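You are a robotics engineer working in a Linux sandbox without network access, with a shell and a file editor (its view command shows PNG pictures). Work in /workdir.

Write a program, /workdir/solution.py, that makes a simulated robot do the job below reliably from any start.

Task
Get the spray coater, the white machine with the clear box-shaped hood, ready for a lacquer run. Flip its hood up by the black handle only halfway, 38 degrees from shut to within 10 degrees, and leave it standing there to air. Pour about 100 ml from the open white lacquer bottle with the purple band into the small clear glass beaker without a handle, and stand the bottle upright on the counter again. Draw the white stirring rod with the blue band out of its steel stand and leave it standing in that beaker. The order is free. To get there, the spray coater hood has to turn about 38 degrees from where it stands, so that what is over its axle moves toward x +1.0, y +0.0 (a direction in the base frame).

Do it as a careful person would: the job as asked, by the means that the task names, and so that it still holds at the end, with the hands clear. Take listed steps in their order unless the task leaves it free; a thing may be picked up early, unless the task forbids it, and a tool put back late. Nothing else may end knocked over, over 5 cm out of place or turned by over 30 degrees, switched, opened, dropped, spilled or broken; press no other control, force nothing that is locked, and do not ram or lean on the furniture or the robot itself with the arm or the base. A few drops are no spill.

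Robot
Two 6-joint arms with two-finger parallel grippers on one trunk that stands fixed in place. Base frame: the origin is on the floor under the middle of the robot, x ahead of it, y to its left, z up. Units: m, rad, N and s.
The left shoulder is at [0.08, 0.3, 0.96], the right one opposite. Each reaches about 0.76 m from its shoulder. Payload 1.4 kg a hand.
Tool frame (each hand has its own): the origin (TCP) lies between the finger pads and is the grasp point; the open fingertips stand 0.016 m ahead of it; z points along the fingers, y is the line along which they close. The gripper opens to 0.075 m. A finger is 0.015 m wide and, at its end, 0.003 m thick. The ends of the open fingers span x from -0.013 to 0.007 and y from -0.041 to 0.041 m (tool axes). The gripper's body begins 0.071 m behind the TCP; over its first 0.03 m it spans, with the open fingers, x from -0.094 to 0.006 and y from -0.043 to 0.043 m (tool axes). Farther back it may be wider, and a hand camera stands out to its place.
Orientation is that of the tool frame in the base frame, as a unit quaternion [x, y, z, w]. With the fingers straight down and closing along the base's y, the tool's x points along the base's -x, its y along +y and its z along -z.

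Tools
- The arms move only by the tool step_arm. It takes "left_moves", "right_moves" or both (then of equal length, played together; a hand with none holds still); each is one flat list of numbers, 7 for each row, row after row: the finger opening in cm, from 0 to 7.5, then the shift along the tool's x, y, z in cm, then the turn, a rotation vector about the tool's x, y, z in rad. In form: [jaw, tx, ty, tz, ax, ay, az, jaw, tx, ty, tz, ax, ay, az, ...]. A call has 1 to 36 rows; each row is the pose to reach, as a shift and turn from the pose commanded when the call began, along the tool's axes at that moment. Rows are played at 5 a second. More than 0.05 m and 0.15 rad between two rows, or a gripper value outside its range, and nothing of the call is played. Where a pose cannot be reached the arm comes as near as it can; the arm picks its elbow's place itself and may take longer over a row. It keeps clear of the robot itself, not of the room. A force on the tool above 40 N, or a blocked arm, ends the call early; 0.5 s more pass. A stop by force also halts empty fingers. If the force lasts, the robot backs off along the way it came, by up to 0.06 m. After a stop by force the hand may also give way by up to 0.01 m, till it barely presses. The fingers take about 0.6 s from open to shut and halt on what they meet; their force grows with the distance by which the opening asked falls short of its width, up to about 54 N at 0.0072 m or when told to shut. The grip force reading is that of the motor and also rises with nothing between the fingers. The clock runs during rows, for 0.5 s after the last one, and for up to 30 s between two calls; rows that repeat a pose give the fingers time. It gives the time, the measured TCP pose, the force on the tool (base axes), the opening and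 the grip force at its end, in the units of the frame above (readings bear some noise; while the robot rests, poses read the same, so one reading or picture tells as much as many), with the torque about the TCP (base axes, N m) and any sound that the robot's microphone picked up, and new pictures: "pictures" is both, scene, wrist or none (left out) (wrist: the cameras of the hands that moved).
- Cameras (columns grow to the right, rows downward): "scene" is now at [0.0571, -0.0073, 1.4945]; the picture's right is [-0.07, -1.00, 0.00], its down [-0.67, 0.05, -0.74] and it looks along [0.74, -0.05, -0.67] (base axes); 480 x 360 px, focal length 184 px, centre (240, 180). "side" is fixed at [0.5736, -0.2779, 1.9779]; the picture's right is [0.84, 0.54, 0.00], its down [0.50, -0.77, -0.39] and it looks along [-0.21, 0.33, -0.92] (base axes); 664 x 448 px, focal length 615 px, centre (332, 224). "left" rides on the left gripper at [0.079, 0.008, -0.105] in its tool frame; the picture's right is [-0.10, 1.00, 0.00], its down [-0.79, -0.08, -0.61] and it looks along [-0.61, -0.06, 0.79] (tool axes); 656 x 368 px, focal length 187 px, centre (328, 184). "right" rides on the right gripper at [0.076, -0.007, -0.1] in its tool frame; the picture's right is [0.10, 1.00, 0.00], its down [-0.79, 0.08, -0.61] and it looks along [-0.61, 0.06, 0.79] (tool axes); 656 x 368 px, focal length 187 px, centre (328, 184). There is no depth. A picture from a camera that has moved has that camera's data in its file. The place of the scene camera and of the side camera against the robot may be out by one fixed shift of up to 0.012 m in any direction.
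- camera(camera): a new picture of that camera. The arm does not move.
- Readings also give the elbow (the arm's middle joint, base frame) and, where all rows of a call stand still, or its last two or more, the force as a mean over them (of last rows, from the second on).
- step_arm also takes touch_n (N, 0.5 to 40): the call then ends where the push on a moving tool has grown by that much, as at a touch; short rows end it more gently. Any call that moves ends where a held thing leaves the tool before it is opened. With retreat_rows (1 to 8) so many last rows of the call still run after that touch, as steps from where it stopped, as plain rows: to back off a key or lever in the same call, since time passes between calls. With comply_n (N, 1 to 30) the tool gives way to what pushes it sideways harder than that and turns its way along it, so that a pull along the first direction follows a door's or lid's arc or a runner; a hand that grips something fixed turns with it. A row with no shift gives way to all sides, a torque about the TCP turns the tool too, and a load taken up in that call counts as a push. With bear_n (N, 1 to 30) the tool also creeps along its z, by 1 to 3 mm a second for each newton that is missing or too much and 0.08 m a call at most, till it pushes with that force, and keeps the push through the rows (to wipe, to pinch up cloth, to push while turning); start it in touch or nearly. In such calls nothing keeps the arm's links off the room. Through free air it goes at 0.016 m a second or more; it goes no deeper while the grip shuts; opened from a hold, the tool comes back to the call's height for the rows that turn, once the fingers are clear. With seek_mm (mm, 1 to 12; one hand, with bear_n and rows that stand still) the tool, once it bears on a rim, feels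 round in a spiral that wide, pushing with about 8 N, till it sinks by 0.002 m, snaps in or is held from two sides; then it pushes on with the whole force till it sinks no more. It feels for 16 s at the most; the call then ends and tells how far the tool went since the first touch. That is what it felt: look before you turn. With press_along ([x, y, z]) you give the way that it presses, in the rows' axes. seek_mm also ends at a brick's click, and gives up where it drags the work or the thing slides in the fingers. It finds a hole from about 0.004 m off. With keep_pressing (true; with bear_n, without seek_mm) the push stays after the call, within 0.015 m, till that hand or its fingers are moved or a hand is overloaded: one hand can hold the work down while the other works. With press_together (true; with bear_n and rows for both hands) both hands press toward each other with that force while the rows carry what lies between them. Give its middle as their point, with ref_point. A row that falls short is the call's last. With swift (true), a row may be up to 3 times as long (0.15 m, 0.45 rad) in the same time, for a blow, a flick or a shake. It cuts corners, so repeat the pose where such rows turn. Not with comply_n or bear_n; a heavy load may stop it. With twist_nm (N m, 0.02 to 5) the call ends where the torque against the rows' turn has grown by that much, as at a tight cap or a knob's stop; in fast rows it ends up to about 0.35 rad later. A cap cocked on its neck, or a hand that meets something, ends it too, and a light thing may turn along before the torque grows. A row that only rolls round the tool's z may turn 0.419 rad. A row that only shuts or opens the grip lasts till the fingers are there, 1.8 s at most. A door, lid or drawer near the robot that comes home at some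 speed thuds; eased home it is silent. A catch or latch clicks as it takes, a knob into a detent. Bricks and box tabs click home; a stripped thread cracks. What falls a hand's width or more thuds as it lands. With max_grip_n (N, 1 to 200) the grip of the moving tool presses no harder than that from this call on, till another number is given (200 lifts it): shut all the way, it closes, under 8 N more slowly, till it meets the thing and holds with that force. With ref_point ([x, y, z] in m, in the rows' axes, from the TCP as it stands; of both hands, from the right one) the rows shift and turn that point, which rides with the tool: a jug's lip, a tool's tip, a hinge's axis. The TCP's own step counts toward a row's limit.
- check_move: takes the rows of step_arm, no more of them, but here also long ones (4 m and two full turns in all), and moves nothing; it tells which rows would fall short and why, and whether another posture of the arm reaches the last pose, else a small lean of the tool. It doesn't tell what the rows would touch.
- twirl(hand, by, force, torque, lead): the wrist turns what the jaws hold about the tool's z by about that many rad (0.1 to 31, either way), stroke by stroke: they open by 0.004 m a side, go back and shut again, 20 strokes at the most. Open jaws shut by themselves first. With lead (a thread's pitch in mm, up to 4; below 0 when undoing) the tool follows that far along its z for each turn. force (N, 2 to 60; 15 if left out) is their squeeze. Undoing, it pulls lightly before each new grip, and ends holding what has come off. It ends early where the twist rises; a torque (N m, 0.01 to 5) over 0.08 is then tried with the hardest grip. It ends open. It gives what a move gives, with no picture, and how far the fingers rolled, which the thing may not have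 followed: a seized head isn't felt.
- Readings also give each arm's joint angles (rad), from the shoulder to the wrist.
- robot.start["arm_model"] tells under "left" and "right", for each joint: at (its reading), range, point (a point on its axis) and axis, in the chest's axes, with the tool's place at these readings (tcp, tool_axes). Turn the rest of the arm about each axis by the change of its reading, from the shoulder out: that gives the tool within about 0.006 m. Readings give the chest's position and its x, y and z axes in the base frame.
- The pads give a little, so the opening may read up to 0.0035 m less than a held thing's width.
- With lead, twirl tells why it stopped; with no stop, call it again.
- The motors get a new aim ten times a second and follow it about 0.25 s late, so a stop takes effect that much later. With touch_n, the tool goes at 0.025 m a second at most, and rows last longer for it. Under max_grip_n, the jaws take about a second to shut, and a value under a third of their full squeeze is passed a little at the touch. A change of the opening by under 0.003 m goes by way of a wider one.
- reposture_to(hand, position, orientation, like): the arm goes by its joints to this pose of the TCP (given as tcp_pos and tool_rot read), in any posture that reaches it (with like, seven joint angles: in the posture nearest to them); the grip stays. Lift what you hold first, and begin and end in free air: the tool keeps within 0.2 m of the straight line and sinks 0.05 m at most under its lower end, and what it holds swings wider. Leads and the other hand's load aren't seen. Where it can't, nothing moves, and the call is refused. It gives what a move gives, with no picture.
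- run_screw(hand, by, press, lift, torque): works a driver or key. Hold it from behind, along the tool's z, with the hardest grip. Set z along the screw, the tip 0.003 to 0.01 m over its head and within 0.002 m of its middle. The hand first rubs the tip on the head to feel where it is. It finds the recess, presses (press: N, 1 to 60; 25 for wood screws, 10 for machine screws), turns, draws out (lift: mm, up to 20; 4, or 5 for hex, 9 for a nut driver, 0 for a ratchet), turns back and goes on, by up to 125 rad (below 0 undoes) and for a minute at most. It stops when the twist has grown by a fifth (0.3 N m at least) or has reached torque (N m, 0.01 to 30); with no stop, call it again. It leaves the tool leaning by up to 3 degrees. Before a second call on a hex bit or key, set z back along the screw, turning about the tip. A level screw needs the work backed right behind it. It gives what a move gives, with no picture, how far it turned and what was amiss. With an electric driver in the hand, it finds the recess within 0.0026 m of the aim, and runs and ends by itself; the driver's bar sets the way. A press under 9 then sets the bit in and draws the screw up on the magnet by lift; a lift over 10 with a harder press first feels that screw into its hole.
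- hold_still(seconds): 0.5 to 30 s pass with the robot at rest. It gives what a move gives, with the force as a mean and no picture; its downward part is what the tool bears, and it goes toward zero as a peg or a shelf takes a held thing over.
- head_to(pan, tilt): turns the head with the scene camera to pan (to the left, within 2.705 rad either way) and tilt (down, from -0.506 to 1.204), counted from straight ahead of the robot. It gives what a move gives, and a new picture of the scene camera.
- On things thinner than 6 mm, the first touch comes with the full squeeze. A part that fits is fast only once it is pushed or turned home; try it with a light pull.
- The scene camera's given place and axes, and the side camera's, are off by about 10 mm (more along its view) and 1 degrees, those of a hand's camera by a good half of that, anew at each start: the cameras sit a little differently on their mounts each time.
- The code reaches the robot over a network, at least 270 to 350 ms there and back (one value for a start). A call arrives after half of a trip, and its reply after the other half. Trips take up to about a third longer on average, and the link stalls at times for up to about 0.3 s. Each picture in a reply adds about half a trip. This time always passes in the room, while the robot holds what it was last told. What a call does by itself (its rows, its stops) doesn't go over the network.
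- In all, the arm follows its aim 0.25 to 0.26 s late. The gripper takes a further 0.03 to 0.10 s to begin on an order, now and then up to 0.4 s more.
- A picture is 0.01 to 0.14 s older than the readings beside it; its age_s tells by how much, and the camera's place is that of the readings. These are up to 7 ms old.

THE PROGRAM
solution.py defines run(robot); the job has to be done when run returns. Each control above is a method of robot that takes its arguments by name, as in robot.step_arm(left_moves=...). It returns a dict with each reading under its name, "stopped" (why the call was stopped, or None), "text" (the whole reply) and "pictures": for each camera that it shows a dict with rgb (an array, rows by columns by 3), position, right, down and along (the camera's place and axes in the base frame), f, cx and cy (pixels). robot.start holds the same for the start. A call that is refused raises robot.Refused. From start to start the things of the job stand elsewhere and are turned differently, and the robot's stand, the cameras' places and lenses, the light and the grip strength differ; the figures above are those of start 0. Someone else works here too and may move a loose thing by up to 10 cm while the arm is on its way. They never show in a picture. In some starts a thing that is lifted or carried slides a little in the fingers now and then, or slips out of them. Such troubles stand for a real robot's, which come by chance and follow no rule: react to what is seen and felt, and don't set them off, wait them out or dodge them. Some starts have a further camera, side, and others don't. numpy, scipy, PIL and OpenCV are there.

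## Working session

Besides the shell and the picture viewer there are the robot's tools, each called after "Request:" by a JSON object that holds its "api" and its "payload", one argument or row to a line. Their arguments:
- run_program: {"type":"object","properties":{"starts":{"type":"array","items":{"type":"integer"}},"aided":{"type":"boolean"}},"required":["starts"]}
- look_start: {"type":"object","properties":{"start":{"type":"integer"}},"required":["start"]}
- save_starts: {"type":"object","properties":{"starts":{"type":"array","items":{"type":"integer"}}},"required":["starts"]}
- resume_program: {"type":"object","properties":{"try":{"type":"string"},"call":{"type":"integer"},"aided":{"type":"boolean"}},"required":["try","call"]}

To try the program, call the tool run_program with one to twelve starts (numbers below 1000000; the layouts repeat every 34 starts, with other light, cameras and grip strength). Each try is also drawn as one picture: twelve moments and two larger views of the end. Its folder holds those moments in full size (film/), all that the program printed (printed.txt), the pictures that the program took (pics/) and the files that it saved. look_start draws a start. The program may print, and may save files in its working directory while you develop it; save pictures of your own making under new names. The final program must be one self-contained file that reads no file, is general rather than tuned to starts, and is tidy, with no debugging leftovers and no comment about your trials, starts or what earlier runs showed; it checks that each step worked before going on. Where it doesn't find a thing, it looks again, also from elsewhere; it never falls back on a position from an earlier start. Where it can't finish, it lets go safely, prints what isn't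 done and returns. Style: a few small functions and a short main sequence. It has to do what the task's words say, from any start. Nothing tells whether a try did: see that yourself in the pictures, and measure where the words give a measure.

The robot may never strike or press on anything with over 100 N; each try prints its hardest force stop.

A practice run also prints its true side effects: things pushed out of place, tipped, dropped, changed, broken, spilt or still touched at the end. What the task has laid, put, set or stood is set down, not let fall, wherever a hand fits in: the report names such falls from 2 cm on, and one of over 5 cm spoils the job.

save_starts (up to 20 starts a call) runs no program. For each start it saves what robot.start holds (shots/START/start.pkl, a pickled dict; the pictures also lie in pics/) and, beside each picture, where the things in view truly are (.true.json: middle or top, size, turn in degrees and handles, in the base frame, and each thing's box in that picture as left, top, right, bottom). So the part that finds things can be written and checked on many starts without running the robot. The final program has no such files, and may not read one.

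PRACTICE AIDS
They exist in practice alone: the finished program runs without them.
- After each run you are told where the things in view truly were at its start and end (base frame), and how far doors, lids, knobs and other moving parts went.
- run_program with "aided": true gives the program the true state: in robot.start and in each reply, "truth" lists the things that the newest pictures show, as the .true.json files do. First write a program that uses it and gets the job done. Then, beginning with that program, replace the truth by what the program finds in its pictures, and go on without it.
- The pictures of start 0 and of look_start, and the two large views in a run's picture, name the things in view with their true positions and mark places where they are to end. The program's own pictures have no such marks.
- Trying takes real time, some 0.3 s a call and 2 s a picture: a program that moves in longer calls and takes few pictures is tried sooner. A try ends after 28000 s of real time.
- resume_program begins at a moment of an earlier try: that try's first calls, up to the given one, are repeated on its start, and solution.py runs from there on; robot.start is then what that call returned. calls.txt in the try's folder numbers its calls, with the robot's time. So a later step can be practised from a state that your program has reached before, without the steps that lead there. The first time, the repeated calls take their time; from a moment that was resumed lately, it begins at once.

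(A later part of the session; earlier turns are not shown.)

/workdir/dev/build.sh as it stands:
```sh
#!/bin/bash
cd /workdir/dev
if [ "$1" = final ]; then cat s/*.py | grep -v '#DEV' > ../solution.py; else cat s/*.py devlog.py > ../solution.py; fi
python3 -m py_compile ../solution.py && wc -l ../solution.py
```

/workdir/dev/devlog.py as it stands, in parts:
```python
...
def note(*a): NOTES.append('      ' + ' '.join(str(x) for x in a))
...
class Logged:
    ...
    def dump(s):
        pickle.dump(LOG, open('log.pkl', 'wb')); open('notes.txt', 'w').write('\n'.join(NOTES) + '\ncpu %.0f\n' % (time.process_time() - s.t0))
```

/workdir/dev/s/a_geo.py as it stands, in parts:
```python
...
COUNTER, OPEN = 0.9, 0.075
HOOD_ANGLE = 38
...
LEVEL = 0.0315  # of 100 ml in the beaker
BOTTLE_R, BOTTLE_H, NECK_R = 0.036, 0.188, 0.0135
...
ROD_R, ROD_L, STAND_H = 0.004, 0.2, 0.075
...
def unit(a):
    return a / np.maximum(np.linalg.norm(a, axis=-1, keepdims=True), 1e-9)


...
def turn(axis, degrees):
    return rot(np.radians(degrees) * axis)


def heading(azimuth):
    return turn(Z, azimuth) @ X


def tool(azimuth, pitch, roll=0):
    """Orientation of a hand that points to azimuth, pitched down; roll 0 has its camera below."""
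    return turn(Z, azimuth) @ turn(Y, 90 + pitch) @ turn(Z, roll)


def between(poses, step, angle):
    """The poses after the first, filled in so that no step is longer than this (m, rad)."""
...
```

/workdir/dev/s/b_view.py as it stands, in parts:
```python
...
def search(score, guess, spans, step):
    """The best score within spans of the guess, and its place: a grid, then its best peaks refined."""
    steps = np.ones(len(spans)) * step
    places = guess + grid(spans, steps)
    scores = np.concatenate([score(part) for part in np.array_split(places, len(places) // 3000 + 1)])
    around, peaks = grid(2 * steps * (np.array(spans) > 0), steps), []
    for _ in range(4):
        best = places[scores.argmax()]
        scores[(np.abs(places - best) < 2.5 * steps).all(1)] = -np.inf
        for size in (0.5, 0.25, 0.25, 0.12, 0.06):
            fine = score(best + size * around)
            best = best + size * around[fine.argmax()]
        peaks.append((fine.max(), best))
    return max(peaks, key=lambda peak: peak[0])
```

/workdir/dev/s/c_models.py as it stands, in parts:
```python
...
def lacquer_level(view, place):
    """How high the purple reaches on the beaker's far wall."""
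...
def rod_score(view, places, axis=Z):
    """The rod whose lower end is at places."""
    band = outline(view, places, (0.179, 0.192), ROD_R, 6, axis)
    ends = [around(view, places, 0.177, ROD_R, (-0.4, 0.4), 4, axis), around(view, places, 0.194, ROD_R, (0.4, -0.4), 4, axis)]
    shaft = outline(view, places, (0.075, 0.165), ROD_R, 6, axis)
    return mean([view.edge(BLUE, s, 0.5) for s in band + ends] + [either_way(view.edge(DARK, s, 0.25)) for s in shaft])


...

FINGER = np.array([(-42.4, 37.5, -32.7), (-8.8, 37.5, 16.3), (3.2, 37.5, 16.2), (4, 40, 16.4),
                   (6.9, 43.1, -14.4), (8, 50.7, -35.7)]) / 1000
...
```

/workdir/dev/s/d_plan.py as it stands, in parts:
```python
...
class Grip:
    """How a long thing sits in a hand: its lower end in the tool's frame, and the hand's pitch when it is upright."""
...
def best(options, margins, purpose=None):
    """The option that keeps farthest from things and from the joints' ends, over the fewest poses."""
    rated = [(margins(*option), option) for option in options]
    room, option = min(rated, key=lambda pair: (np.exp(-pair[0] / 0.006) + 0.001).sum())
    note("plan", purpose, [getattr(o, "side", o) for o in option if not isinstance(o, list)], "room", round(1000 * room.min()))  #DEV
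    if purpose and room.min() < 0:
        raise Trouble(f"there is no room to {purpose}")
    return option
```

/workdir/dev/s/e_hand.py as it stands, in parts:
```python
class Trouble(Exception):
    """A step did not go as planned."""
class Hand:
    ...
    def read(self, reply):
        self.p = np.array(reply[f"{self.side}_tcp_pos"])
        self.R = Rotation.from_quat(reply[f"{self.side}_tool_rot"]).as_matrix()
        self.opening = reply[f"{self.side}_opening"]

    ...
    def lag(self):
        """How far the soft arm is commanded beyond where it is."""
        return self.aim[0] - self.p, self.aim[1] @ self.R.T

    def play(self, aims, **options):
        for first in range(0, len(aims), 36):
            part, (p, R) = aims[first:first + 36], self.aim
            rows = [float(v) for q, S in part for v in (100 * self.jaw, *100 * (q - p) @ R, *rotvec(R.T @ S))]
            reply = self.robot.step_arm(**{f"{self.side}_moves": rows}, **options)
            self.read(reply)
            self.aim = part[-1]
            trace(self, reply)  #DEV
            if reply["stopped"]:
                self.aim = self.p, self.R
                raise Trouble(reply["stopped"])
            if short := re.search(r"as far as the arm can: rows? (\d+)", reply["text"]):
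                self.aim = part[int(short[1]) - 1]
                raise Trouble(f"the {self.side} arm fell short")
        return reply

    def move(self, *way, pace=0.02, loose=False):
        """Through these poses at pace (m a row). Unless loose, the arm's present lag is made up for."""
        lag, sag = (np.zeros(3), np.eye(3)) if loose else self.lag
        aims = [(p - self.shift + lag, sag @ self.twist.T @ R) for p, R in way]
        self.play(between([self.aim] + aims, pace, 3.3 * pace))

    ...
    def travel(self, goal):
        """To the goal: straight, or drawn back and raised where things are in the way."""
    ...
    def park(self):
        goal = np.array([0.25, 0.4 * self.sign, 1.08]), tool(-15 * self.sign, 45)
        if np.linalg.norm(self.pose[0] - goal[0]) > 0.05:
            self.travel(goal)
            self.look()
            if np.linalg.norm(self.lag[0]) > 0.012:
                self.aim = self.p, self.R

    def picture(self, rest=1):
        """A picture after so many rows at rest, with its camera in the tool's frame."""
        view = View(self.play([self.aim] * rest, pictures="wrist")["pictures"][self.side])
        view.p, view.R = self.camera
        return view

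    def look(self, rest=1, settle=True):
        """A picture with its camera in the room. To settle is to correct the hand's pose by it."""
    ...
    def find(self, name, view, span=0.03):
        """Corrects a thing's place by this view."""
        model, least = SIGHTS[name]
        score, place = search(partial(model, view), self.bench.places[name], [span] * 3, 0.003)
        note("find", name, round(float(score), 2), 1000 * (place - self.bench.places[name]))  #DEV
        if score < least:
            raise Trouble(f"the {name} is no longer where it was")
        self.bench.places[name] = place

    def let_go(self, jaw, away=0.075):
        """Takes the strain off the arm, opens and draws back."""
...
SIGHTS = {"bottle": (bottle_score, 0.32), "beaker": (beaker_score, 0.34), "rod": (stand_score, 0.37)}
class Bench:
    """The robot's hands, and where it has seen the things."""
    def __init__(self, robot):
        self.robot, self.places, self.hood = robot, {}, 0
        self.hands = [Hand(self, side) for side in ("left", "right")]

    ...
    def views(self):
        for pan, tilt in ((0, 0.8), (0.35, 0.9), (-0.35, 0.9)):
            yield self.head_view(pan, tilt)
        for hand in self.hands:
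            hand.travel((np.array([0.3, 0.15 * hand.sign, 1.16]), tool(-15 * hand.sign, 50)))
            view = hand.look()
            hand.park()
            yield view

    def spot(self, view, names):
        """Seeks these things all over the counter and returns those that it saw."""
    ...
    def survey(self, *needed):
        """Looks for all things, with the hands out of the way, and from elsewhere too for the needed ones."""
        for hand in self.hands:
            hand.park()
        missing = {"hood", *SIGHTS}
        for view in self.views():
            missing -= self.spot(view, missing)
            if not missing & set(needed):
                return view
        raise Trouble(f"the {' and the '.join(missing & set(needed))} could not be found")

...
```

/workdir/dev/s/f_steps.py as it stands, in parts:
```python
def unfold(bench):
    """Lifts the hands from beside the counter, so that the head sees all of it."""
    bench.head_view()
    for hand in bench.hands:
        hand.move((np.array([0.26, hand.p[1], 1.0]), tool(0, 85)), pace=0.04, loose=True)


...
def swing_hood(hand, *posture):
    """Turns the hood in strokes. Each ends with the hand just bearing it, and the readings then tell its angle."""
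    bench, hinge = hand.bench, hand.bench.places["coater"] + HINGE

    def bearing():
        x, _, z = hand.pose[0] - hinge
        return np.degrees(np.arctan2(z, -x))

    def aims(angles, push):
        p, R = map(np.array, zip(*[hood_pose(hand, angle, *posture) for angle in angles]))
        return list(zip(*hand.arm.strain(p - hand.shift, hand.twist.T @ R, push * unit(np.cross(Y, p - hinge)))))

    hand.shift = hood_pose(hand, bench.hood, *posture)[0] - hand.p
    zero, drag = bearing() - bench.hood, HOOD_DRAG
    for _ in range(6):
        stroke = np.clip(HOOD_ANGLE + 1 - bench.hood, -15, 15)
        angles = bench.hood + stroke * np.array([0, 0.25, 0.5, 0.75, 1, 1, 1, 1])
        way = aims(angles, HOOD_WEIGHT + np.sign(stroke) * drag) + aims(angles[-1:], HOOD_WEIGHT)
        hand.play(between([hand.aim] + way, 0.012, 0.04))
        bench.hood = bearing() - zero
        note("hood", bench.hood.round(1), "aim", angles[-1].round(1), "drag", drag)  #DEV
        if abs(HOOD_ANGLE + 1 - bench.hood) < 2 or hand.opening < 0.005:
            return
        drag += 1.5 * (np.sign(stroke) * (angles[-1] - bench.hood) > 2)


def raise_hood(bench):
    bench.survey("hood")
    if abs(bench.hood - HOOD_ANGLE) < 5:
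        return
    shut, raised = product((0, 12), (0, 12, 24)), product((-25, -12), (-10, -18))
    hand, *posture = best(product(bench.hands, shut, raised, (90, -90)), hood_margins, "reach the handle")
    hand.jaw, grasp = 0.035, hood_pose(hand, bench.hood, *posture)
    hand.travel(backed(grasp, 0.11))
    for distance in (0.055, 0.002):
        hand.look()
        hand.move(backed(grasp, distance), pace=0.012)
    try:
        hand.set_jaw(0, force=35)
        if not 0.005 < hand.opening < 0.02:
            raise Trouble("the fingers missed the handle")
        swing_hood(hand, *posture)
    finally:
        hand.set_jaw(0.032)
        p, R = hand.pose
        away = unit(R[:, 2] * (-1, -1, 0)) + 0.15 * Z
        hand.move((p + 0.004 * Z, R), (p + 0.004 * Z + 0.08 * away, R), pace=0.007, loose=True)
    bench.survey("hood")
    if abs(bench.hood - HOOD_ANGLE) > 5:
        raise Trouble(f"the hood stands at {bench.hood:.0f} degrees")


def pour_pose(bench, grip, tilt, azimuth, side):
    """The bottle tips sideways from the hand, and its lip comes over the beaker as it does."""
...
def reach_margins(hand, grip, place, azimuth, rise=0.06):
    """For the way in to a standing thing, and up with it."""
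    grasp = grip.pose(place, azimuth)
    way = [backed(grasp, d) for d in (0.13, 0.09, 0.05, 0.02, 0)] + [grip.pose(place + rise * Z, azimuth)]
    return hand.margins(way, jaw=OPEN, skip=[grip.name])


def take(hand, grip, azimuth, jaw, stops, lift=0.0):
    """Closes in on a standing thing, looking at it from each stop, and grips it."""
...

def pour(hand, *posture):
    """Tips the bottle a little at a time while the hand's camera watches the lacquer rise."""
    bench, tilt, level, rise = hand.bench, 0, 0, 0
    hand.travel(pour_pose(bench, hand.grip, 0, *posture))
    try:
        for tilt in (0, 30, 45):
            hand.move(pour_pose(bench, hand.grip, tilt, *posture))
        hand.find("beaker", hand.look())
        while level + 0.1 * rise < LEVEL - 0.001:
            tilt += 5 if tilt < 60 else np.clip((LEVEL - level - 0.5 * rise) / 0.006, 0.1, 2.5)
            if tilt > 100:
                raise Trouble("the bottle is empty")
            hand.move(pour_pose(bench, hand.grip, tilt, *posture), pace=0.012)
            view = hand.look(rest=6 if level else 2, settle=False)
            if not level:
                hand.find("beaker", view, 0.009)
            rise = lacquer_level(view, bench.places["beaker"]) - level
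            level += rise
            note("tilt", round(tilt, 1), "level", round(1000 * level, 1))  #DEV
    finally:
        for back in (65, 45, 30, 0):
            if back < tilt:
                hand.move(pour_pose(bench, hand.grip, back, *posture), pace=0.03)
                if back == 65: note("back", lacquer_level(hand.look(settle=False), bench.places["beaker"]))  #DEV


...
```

```bash
cd /workdir/dev; python3 - <<'EOF'
p='s/e_hand.py'; s=open(p).read()
s=s.replace('''            reply = self.robot.step_arm(**{f"{self.side}_moves": rows}, **options)
            self.read(reply)
            self.aim = part[-1]
''','''            try:
                reply = self.robot.step_arm(**{f"{self.side}_moves": rows}, **options)
            except self.robot.Refused as refusal:
                raise Trouble(refusal) from None
            self.read(reply)
            self.aim = part[-1]
''')
s=s.replace('''            if reply["stopped"]:
                self.aim = self.p, self.R
                raise Trouble(reply["stopped"])
''','''            if reply["stopped"]:
                self.aim = self.p, self.R
            if self.grip and self.opening < self.grip.jaw / 2:
                name, self.grip = self.grip.name, None
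                raise Trouble(f"the {name} slipped out of the fingers")
            if reply["stopped"]:
                raise Trouble(reply["stopped"])
''')
s=s.replace('''        if np.linalg.norm(self.pose[0] - goal[0]) > 0.05:
            self.travel(goal)
            self.look()
            if np.linalg.norm(self.lag[0]) > 0.012:
                self.aim = self.p, self.R
''','''        if not self.grip and np.linalg.norm(self.pose[0] - goal[0]) > 0.05:
            self.travel(goal)
            self.shift, self.twist = np.zeros(3), np.eye(3)
            if np.linalg.norm(self.lag[0]) > 0.012:
                self.aim = self.p, self.R
''')
s=s.replace('''        if score < least:
            raise Trouble(f"the {name} is no longer where it was")
''','''        if score < least:
            self.bench.spot(view, {name})
            raise Trouble(f"the {name} is no longer where it was")
''')
s=s.replace('self.robot, self.places, self.hood = robot, {}, 0','self.robot, self.places, self.hood, self.level = robot, {}, 0, 0')
s=s.replace('''            hand.travel((np.array([0.3, 0.15 * hand.sign, 1.16]), tool(-15 * hand.sign, 50)))
''','''            if not hand.grip:
                hand.travel((np.array([0.3, 0.15 * hand.sign, 1.16]), tool(-15 * hand.sign, 50)))
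''')
s=s.replace('''        missing = {"hood", *SIGHTS}
''','''        missing = {"hood", *SIGHTS} - {hand.grip.name for hand in self.hands if hand.grip}
''')
open(p,'w').write(s)

p='s/c_models.py'; s=open(p).read()
s=s.replace('''FINGER = np.array(''','''def leaning_rod_score(view, beaker, tops):
    """The rod that stands in the beaker with its top at tops."""
    axis = unit(tops - beaker - 0.04 * Z)
    return rod_score(view, tops - ROD_L * axis, axis)


FINGER = np.array(''')
open(p,'w').write(s)

p='s/f_steps.py'; s=open(p).read()
s=s.replace('''    for _ in range(6):
        stroke''','''    for _ in range(4):
        stroke''').replace('if abs(HOOD_ANGLE + 1 - bench.hood) < 2 or','if abs(HOOD_ANGLE - bench.hood) < 3 or').replace('for distance in (0.055, 0.002):','for distance in (0.055, 0.004):')
a=s.index('def pour(hand')
s=s[:a]+'''def pour_margins(hand, grip, *posture):
    return hand.margins([pour_pose(hand.bench, grip, tilt, *posture) for tilt in (0, 30, 45, 60, 75, 90)], grip)


def pour_posture(hand, grip, purpose=None):
    return best(product([hand], [grip], range(-72, 73, 8), (1, -1)), pour_margins, purpose)[2:]


def pour(bench, hand):
    """Tips the bottle a little at a time while the hand's camera watches the lacquer rise."""
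    posture, tilt, rise = pour_posture(hand, hand.grip, "pour"), 0, 0
    hand.travel(pour_pose(bench, hand.grip, 0, *posture))
    try:
        for tilt in (0, 30, 45):
            hand.move(pour_pose(bench, hand.grip, tilt, *posture))
        view = hand.look()
        hand.find("beaker", view)
        bench.level = lacquer_level(view, bench.places["beaker"])
        while bench.level + 0.1 * rise < LEVEL - 0.001:
            tilt += 5 if tilt < 60 else np.clip((LEVEL - bench.level - 0.5 * rise) / 0.006, 0.1, 2.5)
            if tilt > 100:
                raise Trouble("the bottle is empty")
            hand.move(pour_pose(bench, hand.grip, tilt, *posture), pace=0.012)
            view = hand.look(rest=6 if bench.level else 2, settle=False)
            if not bench.level:
                hand.find("beaker", view, 0.009)
            rise = lacquer_level(view, bench.places["beaker"]) - bench.level
            note("tilt", round(tilt, 1), "level", round(1000 * (bench.level + rise), 1))  #DEV
            if rise < -0.008:
                raise Trouble("the lacquer in the beaker is no longer seen")
            bench.level += rise
    finally:
        for back in (65, 45, 30, 0):
            if back < tilt and hand.grip:
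                hand.move(pour_pose(bench, hand.grip, back, *posture), pace=0.03)
                if back == 65: note("back", lacquer_level(hand.look(settle=False), bench.places["beaker"]))  #DEV


def clear_of_hood(bench, place):
    """The nearest place where the rising hood passes a bottle."""
    x, y, _ = place - bench.places["coater"]
    return place - max(x + 0.065, 0) * (abs(y) < 0.21 and bench.hood < 25) * X


def put_bottle(hand, azimuth):
    grip, place = hand.grip, clear_of_hood(hand.bench, hand.bench.places["bottle"])
    hand.bench.places["bottle"] = place
    hand.travel(grip.pose(place + 0.04 * Z, azimuth))
    hand.look(settle=False)
    for height in (0.025, 0.012):
        hand.move(grip.pose(place + height * Z, azimuth), pace=0.01)
    hand.move(grip.pose(place - 0.004 * Z, azimuth), pace=0.006, loose=True)
    hand.let_go(OPEN)


def pour_lacquer(bench):
    """pour 100 ml of lacquer into the beaker and stand the bottle upright again"""
    bench.survey("bottle", "beaker")
    if bench.level > LEVEL - 0.005:
        return

    def reaching(hand, grip, azimuth):
        return reach_margins(hand, grip, bench.places["bottle"], azimuth)

    def margins(hand, grip, azimuth):
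        return np.r_[reaching(hand, grip, azimuth), pour_margins(hand, grip, *pour_posture(hand, grip))] - 0.008 * (grip.pitch < 20)

    grips = Grip("bottle", 0.08, 20, 2 * BOTTLE_R), Grip("bottle", 0.1, 12, 2 * BOTTLE_R)
    plans = [best(product([hand], [grip], range(-70, 71, 10)), reaching) for hand in bench.hands for grip in grips]
    hand, grip, azimuth = best(plans, margins, "take the bottle and pour")
    take(hand, grip, azimuth, OPEN, (0.13, 0.06))
    errors = hand.shift, hand.twist
    try:
        for _ in range(2):
            hand.move(grip.pose(bench.places["bottle"] + 0.055 * Z, azimuth), pace=0.012)
        hand.look(settle=False)
        persist(pour, bench, hand)
    finally:
        if hand.grip:
            hand.shift, hand.twist = errors
            put_bottle(hand, azimuth)
    bench.survey("bottle")


def dip_rod(bench, hand):
    """Looks at the beaker, lowers the rod into it with a lean toward the hand, and lets go."""
    grip = hand.grip

    def dipping(azimuth, lean):
        way = (0, 0.125), (0.0002, 0.08), (0.0007, 0.025), (0.0008, 0.002)
        return [grip.pose(bench.places["beaker"] + along * lean * heading(azimuth) + height * Z, azimuth,
                          turn(heading(azimuth + 90), -lean)) for along, height in way]

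    def watching(azimuth, back, height):
        return grip.pose(bench.places["beaker"] - back * heading(azimuth) + height * Z, azimuth)

    def margins(azimuth, lean, *lookout):
        room = np.r_[hand.margins([watching(azimuth, *lookout)], grip), hand.margins(dipping(azimuth, lean), jaw=0.03, skip=["rod"])]
        return room - 0.0005 * (lean - 12) - 0.1 * (lookout[1] - 0.05)

    options = [(azimuth, lean, *lookout) for azimuth, lean, lookout in
               product(range(-60, 61, 15), (12, 22), ((0.1, 0.05), (0.13, 0.05), (0.19, 0.125)))]
    azimuth, lean, *lookout = best(options, margins, "put the rod into the beaker")
    hand.travel(watching(azimuth, *lookout))
    hand.find("beaker", hand.look())
    hand.travel(dipping(azimuth, lean)[0])
    for pose in dipping(azimuth, lean):
        hand.move(pose, pace=0.012)
    hand.picture()  #DEV
    hand.let_go(0.03, away=0.11)
    bench.places["rod"] = bench.places["beaker"] - 0.075 * heading(azimuth)


def stand_rod(bench):
    """stand the stirring rod in the beaker"""
    bench.survey("rod", "beaker")
    grip = Grip("rod", 0.14, 38, 2 * ROD_R)
    hand, azimuth = best(product(bench.hands, range(-60, 61, 15)), lambda hand, azimuth: reach_margins(hand, grip, bench.places["rod"], azimuth, 0.11), "reach the rod")
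    take(hand, grip, azimuth, 0.045, (0.13, 0.07), 0.008)
    foot = hand.pose[0] + hand.pose[1] @ grip.foot
    for height in (0.02, 0.05, 0.1):
        hand.move(grip.pose(foot + height * Z, azimuth), pace=0.01)
    persist(dip_rod, bench, hand)
    for view in (hand.look(), bench.survey("beaker")):
        beaker = bench.places["beaker"]
        score, top = search(partial(leaning_rod_score, view, beaker), beaker + 0.18 * Z, (0.09, 0.09, 0.021), 0.003)
        note("leaning", round(float(score), 2), 1000 * (top - beaker))  #DEV


def persist(step, bench, *others):
    """Tries a step up to four times, with a new look at the counter in between."""
    for _ in range(3):
        try:
            return step(bench, *others)
        except Trouble as trouble:
            print(f"Trying again, as {trouble}.")
            note("TROUBLE", trouble)  #DEV
            if others and not others[0].grip:
                raise
            bench.survey()
    return step(bench, *others)


def run(robot):
    robot = Logged(robot)  #DEV
    bench = Bench(robot)
    unfold(bench)
    bench.survey()
    in_the_way = "bottle" in bench.places and (bench.places["bottle"] - clear_of_hood(bench, bench.places["bottle"]))[0] > 0.015
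    for step in [pour_lacquer] * int(in_the_way) + [raise_hood, pour_lacquer, stand_rod, raise_hood]:
        try:
            persist(step, bench)
        except Trouble as trouble:
            print(f"Not done: {step.__doc__}, as {trouble}.")
    robot.dump()  #DEV
'''
s=s.replace('''def raise_hood(bench):
''','''def raise_hood(bench):
    """raise the hood halfway"""
''')
open(p,'w').write(s)
p='s/d_plan.py'; s=open(p).read()
s=s.replace('getattr(o, "side", o)','getattr(o, "side", getattr(o, "pitch", o))').replace('    note("plan", purpose,','    if purpose: note("plan", purpose,')
open(p,'w').write(s)
EOF
./build.sh
```

```text
883 ../solution.py
```

Request:
{"api": "run_program", "payload": {
  "starts": [1,2,5,7,13,16],
  "aided": true
}}

```text
start 1: the program ran to its end; ended at 586 s after 283 calls; force stops 0; side effects: none; picture: runs/016_start1/film.png
truly, at the start (base frame, m): spray coater hood middle [0.727, 0.07, 1.112], turned to -0.0 degrees (shut 0.0, open 75.0); lacquer bottle middle [0.473, -0.14, 0.994], turned 142.0 degrees; lab beaker middle [0.444, -0.017, 0.947], turned -127.0 degrees; wash counter top [0.5, -0.1, 0.9], turned -90.0 degrees; stirring rod middle [0.445, 0.181, 1.008], turned -180.0 degrees; stirring rod stand middle [0.445, 0.181, 0.937], turned -180.0 degrees; lid middle [0.52, -0.26, 0.908], turned -180.0 degrees; potting mould middle [0.5, 0.489, 0.925], turned -90.0 degrees; spray coater power switch middle [0.603, 0.202, 0.946], turned to -7.0 degrees (shut -7.0, open 7.0); spray coater stop button middle [0.604, 0.104, 0.946], slid to -0.0 (shut 0.0, open 0.003); wash cupboard second door middle [0.41, 0.365, 0.493], turned to 0.0 degrees (shut 0.0, open 95.0); measuring jug middle [0.5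, 0.649, 0.972], turned -90.0 degrees; vacuum chamber pump switch middle [0.633, 0.552, 0.943], turned to -7.0 degrees (shut -7.0, open 7.0); ultraviolet curing box power switch middle [0.713, -0.311, 1.048], turned to -7.0 degrees (shut -7.0, open 7.0); wash cupboard third door middle [0.41, -0.125, 0.493], turned to 0.0 degrees (shut 0.0, open 95.0); vacuum chamber power switch middle [0.633, 0.596, 0.943], turned to -7.0 degrees (shut -7.0, open 7.0)
truly, at the end (base frame, m): spray coater hood middle [0.729, 0.07, 1.231], turned to 37.5 degrees (shut 0.0, open 75.0); lacquer bottle middle [0.473, -0.145, 0.994], turned 144.0 degrees; lab beaker middle [0.452, -0.011, 0.947], turned -123.0 degrees; wash counter top [0.5, -0.1, 0.9], turned -90.0 degrees; stirring rod middle [0.426, -0.009, 0.991], turned 180.0 degrees; potting mould middle [0.5, 0.489, 0.925], turned -90.0 degrees; stirring rod stand middle [0.444, 0.181, 0.937], turned 180.0 degrees; lid middle [0.52, -0.26, 0.908], turned -180.0 degrees; measuring jug middle [0.5, 0.649, 0.972], turned -90.0 degrees; spray coater power switch middle [0.603, 0.202, 0.946], turned to -7.0 degrees (shut -7.0, open 7.0); circuit board middle [0.5, -0.7, 0.908], turned -180.0 degrees
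truly, parts that move: spray coater hood turns from 0 (shut) to 75 (open) degrees: -0 at the start, -0 to 37.6 on the way, 37.5 at the end; spray coater power switch turns from -7 (shut) to 7 (open) degrees: -7 at the start, -7 to -7 on the way, -7 at the end; spray coater stop button slides from 0 (shut) to 3 (open) mm: -0 at the start, -0 to -0 on the way, -0 at the end; wash cupboard second door turns from 0 (shut) to 95 (open) degrees: 0 at the start, 0 to 0 on the way, 0 at the end; vacuum chamber pump switch turns from -7 (shut) to 7 (open) degrees: -7 at the start, -7 to -7 on the way, -7 at the end; ultraviolet curing box power switch turns from -7 (shut) to 7 (open) degrees: -7 at the start, -7 to -7 on the way, -7 at the end; wash cupboard third door turns from 0 (shut) to 95 (open) degrees: 0 at the start, 0 to 0 on the way, 0 at the end; vacuum chamber power switch turns from -7 (shut) to 7 (open) degrees: -7 at the start, -7 to -7 on the way, -7 at the end
Trying again, as the beaker is no longer where it was.
Trying again, as the beaker is no longer where it was.
Trying again, as the beaker is no longer where it was.
Trying again, as the beaker is no longer where it was.
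Trying again, as the beaker is no longer where it was.
Trying again, as the beaker is no longer where it was.
Trying again, as the beaker is no longer where it was.
Trying again, as the beaker is no longer where it was.

start 2: the program ran to its end; ended at 240 s after 105 calls; force stops 0; side effects: none; picture: runs/016_start2/film.png
truly, at the start (base frame, m): spray coater hood middle [0.727, -0.03, 1.112], turned to -0.0 degrees (shut 0.0, open 75.0); lacquer bottle middle [0.5, -0.213, 0.994], turned -44.0 degrees; lab beaker middle [0.436, 0.045, 0.947], turned 22.0 degrees; wash counter top [0.5, -0.2, 0.9], turned -90.0 degrees; stirring rod middle [0.445, 0.173, 1.008], turned -180.0 degrees; stirring rod stand middle [0.445, 0.173, 0.937], turned -180.0 degrees; lid middle [0.52, -0.36, 0.908], turned -180.0 degrees; potting mould middle [0.5, 0.481, 0.925], turned -90.0 degrees; spray coater power switch middle [0.603, 0.102, 0.946], turned to -7.0 degrees (shut -7.0, open 7.0); vacuum chamber pump switch middle [0.633, 0.452, 0.943], turned to -7.0 degrees (shut -7.0, open 7.0); vacuum chamber power switch middle [0.633, 0.496, 0.943], turned to -7.0 degrees (shut -7.0, open 7.0); spray coater start button middle [0.604, 0.054, 0.946], slid to -0.0 (shut 0.0, open 0.003); measuring jug middle [0.5, 0.641, 0.972], turned -90.0 degrees; wash cupboard second door middle [0.41, 0.265, 0.493], turned to 0.0 degrees (shut 0.0, open 95.0); wash cupboard third door middle [0.41, -0.225, 0.493], turned to 0.0 degrees (shut 0.0, open 95.0); spray coater stop button middle [0.604, 0.004, 0.946], slid to -0.0 (shut 0.0, open 0.003)
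truly, at the end (base frame, m): spray coater hood middle [0.729, -0.03, 1.232], turned to 37.8 degrees (shut 0.0, open 75.0); lacquer bottle middle [0.497, -0.215, 0.994], turned -45.0 degrees; lab beaker middle [0.436, 0.045, 0.947], turned 22.0 degrees; wash counter top [0.5, -0.2, 0.9], turned -90.0 degrees; stirring rod middle [0.414, 0.052, 0.991], turned -152.0 degrees; potting mould middle [0.5, 0.481, 0.925], turned -90.0 degrees; lid middle [0.52, -0.36, 0.908], turned -180.0 degrees; stirring rod stand middle [0.445, 0.173, 0.937], turned -180.0 degrees; measuring jug middle [0.5, 0.641, 0.972], turned -90.0 degrees; vacuum chamber pump switch middle [0.633, 0.452, 0.943], turned to -7.0 degrees (shut -7.0, open 7.0); vacuum chamber power switch middle [0.633, 0.496, 0.943], turned to -7.0 degrees (shut -7.0, open 7.0)
truly, parts that move: spray coater hood turns from 0 (shut) to 75 (open) degrees: -0 at the start, -0 to 37.8 on the way, 37.8 at the end; spray coater power switch turns from -7 (shut) to 7 (open) degrees: -7 at the start, -7 to -7 on the way, -7 at the end; vacuum chamber pump switch turns from -7 (shut) to 7 (open) degrees: -7 at the start, -7 to -7 on the way, -7 at the end; vacuum chamber power switch turns from -7 (shut) to 7 (open) degrees: -7 at the start, -7 to -7 on the way, -7 at the end; spray coater start button slides from 0 (shut) to 3 (open) mm: -0 at the start, -0 to -0 on the way, -0 at the end; wash cupboard second door turns from 0 (shut) to 95 (open) degrees: 0 at the start, 0 to 0 on the way, 0 at the end; wash cupboard third door turns from 0 (shut) to 95 (open) degrees: 0 at the start, 0 to 0 on the way, 0 at the end; spray coater stop button slides from 0 (shut) to 3 (open) mm: -0 at the start, -0 to -0 on the way, -0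 at the end

start 5: the program ran to its end; ended at 234 s after 103 calls; force stops 0; side effects: none; picture: runs/016_start5/film.png
truly, at the start (base frame, m): spray coater hood middle [0.727, 0.07, 1.112], turned to -0.0 degrees (shut 0.0, open 75.0); lacquer bottle middle [0.453, -0.185, 0.994], turned -86.0 degrees; lab beaker middle [0.554, 0.127, 0.947], turned 80.0 degrees; wash counter top [0.5, -0.1, 0.9], turned -90.0 degrees; stirring rod middle [0.474, 0.212, 1.008], turned -180.0 degrees; stirring rod stand middle [0.474, 0.212, 0.937], turned -180.0 degrees; lid middle [0.52, -0.26, 0.908], turned -180.0 degrees; potting mould middle [0.529, 0.52, 0.925], turned -90.0 degrees; spray coater power switch middle [0.603, 0.202, 0.946], turned to -7.0 degrees (shut -7.0, open 7.0); wash cupboard second door middle [0.41, 0.365, 0.493], turned to 0.0 degrees (shut 0.0, open 95.0); vacuum chamber pump switch middle [0.633, 0.552, 0.943], turned to -7.0 degrees (shut -7.0, open 7.0); ultraviolet curing box power switch middle [0.713, -0.311, 1.048], turned to -7.0 degrees (shut -7.0, open 7.0); wash cupboard third door middle [0.41, -0.125, 0.493], turned to 0.0 degrees (shut 0.0, open 95.0); vacuum chamber power switch middle [0.633, 0.596, 0.943], turned to -7.0 degrees (shut -7.0, open 7.0); circuit board middle [0.5, -0.7, 0.908], turned -180.0 degrees
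truly, at the end (base frame, m): spray coater hood middle [0.73, 0.07, 1.234], turned to 38.5 degrees (shut 0.0, open 75.0); lacquer bottle middle [0.449, -0.185, 0.994], turned -103.0 degrees; lab beaker middle [0.554, 0.127, 0.947], turned 80.0 degrees; wash counter top [0.5, -0.1, 0.9], turned -90.0 degrees; stirring rod middle [0.529, 0.129, 0.991], turned -157.0 degrees; potting mould middle [0.529, 0.52, 0.925], turned -90.0 degrees; stirring rod stand middle [0.475, 0.212, 0.937], turned -180.0 degrees; lid middle [0.52, -0.26, 0.908], turned -180.0 degrees; measuring jug middle [0.529, 0.68, 0.972], turned -90.0 degrees; circuit board middle [0.5, -0.7, 0.908], turned -180.0 degrees; vacuum chamber pump switch middle [0.633, 0.552, 0.943], turned to -7.0 degrees (shut -7.0, open 7.0); spray coater power switch middle [0.603, 0.202, 0.946], turned to -7.0 degrees (shut -7.0, open 7.0)
truly, parts that move: spray coater hood turns from 0 (shut) to 75 (open) degrees: -0 at the start, -0 to 38.5 on the way, 38.5 at the end; spray coater power switch turns from -7 (shut) to 7 (open) degrees: -7 at the start, -7 to -7 on the way, -7 at the end; wash cupboard second door turns from 0 (shut) to 95 (open) degrees: 0 at the start, 0 to 0 on the way, 0 at the end; vacuum chamber pump switch turns from -7 (shut) to 7 (open) degrees: -7 at the start, -7 to -7 on the way, -7 at the end; ultraviolet curing box power switch turns from -7 (shut) to 7 (open) degrees: -7 at the start, -7 to -7 on the way, -7 at the end; wash cupboard third door turns from 0 (shut) to 95 (open) degrees: 0 at the start, 0 to 0 on the way, 0 at the end; vacuum chamber power switch turns from -7 (shut) to 7 (open) degrees: -7 at the start, -7 to -7 on the way, -7 at the end; spray coater nozzle slides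 from 0 (shut) to 140 (open) mm: 0 at the start, 0 to 0 on the way, 0 at the end

start 7: the program ran to its end; ended at 151 s after 53 calls; force stops 0; side effects: none; picture: runs/016_start7/film.png
truly, at the start (base frame, m): spray coater hood middle [0.727, 0.02, 1.112], turned to -0.0 degrees (shut 0.0, open 75.0); lacquer bottle middle [0.555, -0.213, 0.994], turned 29.0 degrees; lab beaker middle [0.556, 0.167, 0.947], turned -180.0 degrees; wash counter top [0.5, -0.15, 0.9], turned -90.0 degrees; stirring rod middle [0.445, 0.228, 1.008], turned -180.0 degrees; stirring rod stand middle [0.445, 0.228, 0.937], turned -180.0 degrees; lid middle [0.52, -0.31, 0.908], turned -180.0 degrees; potting mould middle [0.5, 0.536, 0.925], turned -90.0 degrees; spray coater power switch middle [0.603, 0.152, 0.946], turned to -7.0 degrees (shut -7.0, open 7.0); spray coater start button middle [0.604, 0.104, 0.946], slid to -0.0 (shut 0.0, open 0.003); spray coater stop button middle [0.604, 0.054, 0.946], slid to -0.0 (shut 0.0, open 0.003); vacuum chamber pump switch middle [0.633, 0.502, 0.943], turned to -7.0 degrees (shut -7.0, open 7.0); wash cupboard second door middle [0.41, 0.315, 0.493], turned to 0.0 degrees (shut 0.0, open 95.0); vacuum chamber power switch middle [0.633, 0.546, 0.943], turned to -7.0 degrees (shut -7.0, open 7.0); wash cupboard third door middle [0.41, -0.175, 0.493], turned to 0.0 degrees (shut 0.0, open 95.0); ultraviolet curing box power switch middle [0.713, -0.361, 1.048], turned to -7.0 degrees (shut -7.0, open 7.0)
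truly, at the end (base frame, m): spray coater hood middle [0.73, 0.02, 1.233], turned to 38.4 degrees (shut 0.0, open 75.0); lacquer bottle middle [0.555, -0.213, 0.994], turned 29.0 degrees; lab beaker middle [0.555, 0.167, 0.947], turned -180.0 degrees; wash counter top [0.5, -0.15, 0.9], turned -90.0 degrees; stirring rod middle [0.528, 0.167, 0.991], turned -177.0 degrees; lid middle [0.52, -0.31, 0.908], turned -180.0 degrees; stirring rod stand middle [0.445, 0.228, 0.937], turned 180.0 degrees; potting mould middle [0.5, 0.536, 0.925], turned -90.0 degrees; measuring jug middle [0.5, 0.695, 0.972], turned -90.0 degrees; vacuum chamber pump switch middle [0.633, 0.502, 0.943], turned to -7.0 degrees (shut -7.0, open 7.0); vacuum chamber power switch middle [0.633, 0.546, 0.943], turned to -7.0 degrees (shut -7.0, open 7.0)
truly, parts that move: spray coater hood turns from 0 (shut) to 75 (open) degrees: -0 at the start, -0 to 38.4 on the way, 38.4 at the end; spray coater power switch turns from -7 (shut) to 7 (open) degrees: -7 at the start, -7 to -7 on the way, -7 at the end; spray coater start button slides from 0 (shut) to 3 (open) mm: -0 at the start, -0 to -0 on the way, -0 at the end; spray coater stop button slides from 0 (shut) to 3 (open) mm: -0 at the start, -0 to -0 on the way, -0 at the end; vacuum chamber pump switch turns from -7 (shut) to 7 (open) degrees: -7 at the start, -7 to -7 on the way, -7 at the end; wash cupboard second door turns from 0 (shut) to 95 (open) degrees: 0 at the start, 0 to 0 on the way, 0 at the end; vacuum chamber power switch turns from -7 (shut) to 7 (open) degrees: -7 at the start, -7 to -7 on the way, -7 at the end; wash cupboard third door turns from 0 (shut) to 95 (open) degrees: 0 at the start, 0 to 0 on the way, 0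 at the end
Trying again, as there is no room to take the bottle and pour.
Trying again, as there is no room to take the bottle and pour.
Trying again, as there is no room to take the bottle and pour.
Not done: pour 100 ml of lacquer into the beaker and stand the bottle upright again, as there is no room to take the bottle and pour.

start 13: the program ran to its end; ended at 279 s after 115 calls; force stops 0; side effects: none; picture: runs/016_start13/film.png
truly, at the start (base frame, m): spray coater hood middle [0.727, 0.12, 1.112], turned to -0.0 degrees (shut 0.0, open 75.0); lacquer bottle middle [0.556, 0.005, 0.994], turned 106.0 degrees; lab beaker middle [0.458, 0.148, 0.947], turned -36.0 degrees; wash counter top [0.5, -0.05, 0.9], turned -90.0 degrees; stirring rod middle [0.445, 0.313, 1.008], turned -180.0 degrees; stirring rod stand middle [0.445, 0.313, 0.937], turned -180.0 degrees; lid middle [0.52, -0.21, 0.908], turned -180.0 degrees; spray coater power switch middle [0.603, 0.252, 0.946], turned to -7.0 degrees (shut -7.0, open 7.0); spray coater start button middle [0.604, 0.204, 0.946], slid to -0.0 (shut 0.0, open 0.003); spray coater stop button middle [0.604, 0.154, 0.946], slid to -0.0 (shut 0.0, open 0.003); circuit board middle [0.5, -0.65, 0.908], turned -180.0 degrees; potting mould middle [0.5, 0.621, 0.925], turned -90.0 degrees; wash cupboard second door middle [0.41, 0.415, 0.493], turned to 0.0 degrees (shut 0.0, open 95.0); ultraviolet curing box power switch middle [0.713, -0.261, 1.048], turned to -7.0 degrees (shut -7.0, open 7.0); ultraviolet curing box start button middle [0.714, -0.308, 1.048], slid to -0.0 (shut 0.0, open 0.003); ultraviolet curing box stop button middle [0.714, -0.356, 1.048], slid to -0.0 (shut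 0.0, open 0.003)
truly, at the end (base frame, m): spray coater hood middle [0.727, 0.12, 1.226], turned to 35.9 degrees (shut 0.0, open 75.0); lacquer bottle middle [0.524, 0.003, 0.994], turned 106.0 degrees; lab beaker middle [0.458, 0.148, 0.947], turned -36.0 degrees; wash counter top [0.5, -0.05, 0.9], turned -90.0 degrees; stirring rod middle [0.434, 0.15, 0.991], turned -175.0 degrees; stirring rod stand middle [0.445, 0.313, 0.937], turned -180.0 degrees; lid middle [0.52, -0.21, 0.908], turned -180.0 degrees; potting mould middle [0.5, 0.621, 0.925], turned -90.0 degrees; circuit board middle [0.5, -0.65, 0.908], turned -180.0 degrees; spray coater power switch middle [0.603, 0.252, 0.946], turned to -7.0 degrees (shut -7.0, open 7.0); spray coater start button middle [0.604, 0.204, 0.946], slid to -0.0 (shut 0.0, open 0.003); spray coater stop button middle [0.604, 0.154, 0.946], slid to -0.0 (shut 0.0, open 0.003)
truly, parts that move: spray coater hood turns from 0 (shut) to 75 (open) degrees: -0 at the start, -0 to 36 on the way, 35.9 at the end; spray coater power switch turns from -7 (shut) to 7 (open) degrees: -7 at the start, -7 to -7 on the way, -7 at the end; spray coater start button slides from 0 (shut) to 3 (open) mm: -0 at the start, -0 to -0 on the way, -0 at the end; spray coater stop button slides from 0 (shut) to 3 (open) mm: -0 at the start, -0 to -0 on the way, -0 at the end; wash cupboard second door turns from 0 (shut) to 95 (open) degrees: 0 at the start, 0 to 0 on the way, 0 at the end; ultraviolet curing box power switch turns from -7 (shut) to 7 (open) degrees: -7 at the start, -7 to -7 on the way, -7 at the end; ultraviolet curing box start button slides from 0 (shut) to 3 (open) mm: -0 at the start, -0 to -0 on the way, -0 at the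 end; ultraviolet curing box stop button slides from 0 (shut) to 3 (open) mm: -0 at the start, -0 to -0 on the way, -0 at the end
Trying again, as stopped in row 31 (left hand): the arm was blocked (hand on something outside); the commanded pose is now the measured one.

start 16: the program ran to its end; ended at 240 s after 103 calls; force stops 0; side effects: none; picture: runs/016_start16/film.png
truly, at the start (base frame, m): spray coater hood middle [0.727, 0.12, 1.112], turned to -0.0 degrees (shut 0.0, open 75.0); lacquer bottle middle [0.483, -0.107, 0.994], turned -83.0 degrees; lab beaker middle [0.556, 0.287, 0.947], turned 71.0 degrees; wash counter top [0.5, -0.05, 0.9], turned -90.0 degrees; stirring rod middle [0.445, 0.33, 1.008], turned -180.0 degrees; stirring rod stand middle [0.445, 0.33, 0.937], turned -180.0 degrees; lid middle [0.52, -0.21, 0.908], turned -180.0 degrees; spray coater power switch middle [0.603, 0.252, 0.946], turned to -7.0 degrees (shut -7.0, open 7.0); spray coater stop button middle [0.604, 0.154, 0.946], slid to -0.0 (shut 0.0, open 0.003); circuit board middle [0.5, -0.65, 0.908], turned -180.0 degrees; ultraviolet curing box power switch middle [0.713, -0.261, 1.048], turned to -7.0 degrees (shut -7.0, open 7.0); wash cupboard second door middle [0.41, 0.415, 0.493], turned to 0.0 degrees (shut 0.0, open 95.0); potting mould middle [0.5, 0.638, 0.925], turned -90.0 degrees
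truly, at the end (base frame, m): spray coater hood middle [0.731, 0.12, 1.235], turned to 38.9 degrees (shut 0.0, open 75.0); lacquer bottle middle [0.479, -0.107, 0.994], turned -85.0 degrees; lab beaker middle [0.556, 0.287, 0.947], turned 71.0 degrees; wash counter top [0.5, -0.05, 0.9], turned -90.0 degrees; stirring rod middle [0.532, 0.284, 0.991], turned -166.0 degrees; stirring rod stand middle [0.444, 0.33, 0.937], turned -180.0 degrees; lid middle [0.52, -0.21, 0.908], turned -180.0 degrees; potting mould middle [0.5, 0.638, 0.925], turned -90.0 degrees; circuit board middle [0.5, -0.65, 0.908], turned -180.0 degrees; spray coater power switch middle [0.603, 0.252, 0.946], turned to -7.0 degrees (shut -7.0, open 7.0); spray coater start button middle [0.604, 0.204, 0.946], slid to -0.0 (shut 0.0, open 0.003)
truly, parts that move: spray coater hood turns from 0 (shut) to 75 (open) degrees: -0 at the start, -0 to 38.9 on the way, 38.9 at the end; spray coater power switch turns from -7 (shut) to 7 (open) degrees: -7 at the start, -7 to -7 on the way, -7 at the end; spray coater stop button slides from 0 (shut) to 3 (open) mm: -0 at the start, -0 to -0 on the way, -0 at the end; ultraviolet curing box power switch turns from -7 (shut) to 7 (open) degrees: -7 at the start, -7 to -7 on the way, -7 at the end; wash cupboard second door turns from 0 (shut) to 95 (open) degrees: 0 at the start, 0 to 0 on the way, 0 at the end; spray coater nozzle slides from 0 (shut) to 140 (open) mm: 0 at the start, 0 to 0 on the way, 0 at the end; spray coater dip tube slides from 0 (shut) to 210 (open) mm: 210 at the start, 210 to 210 on the way, 210 at the end; vacuum chamber vent valve turns from 0 (shut) to 90 (open) degrees: 0 at the start, 0 to 0 on the way, 0 at the end
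```

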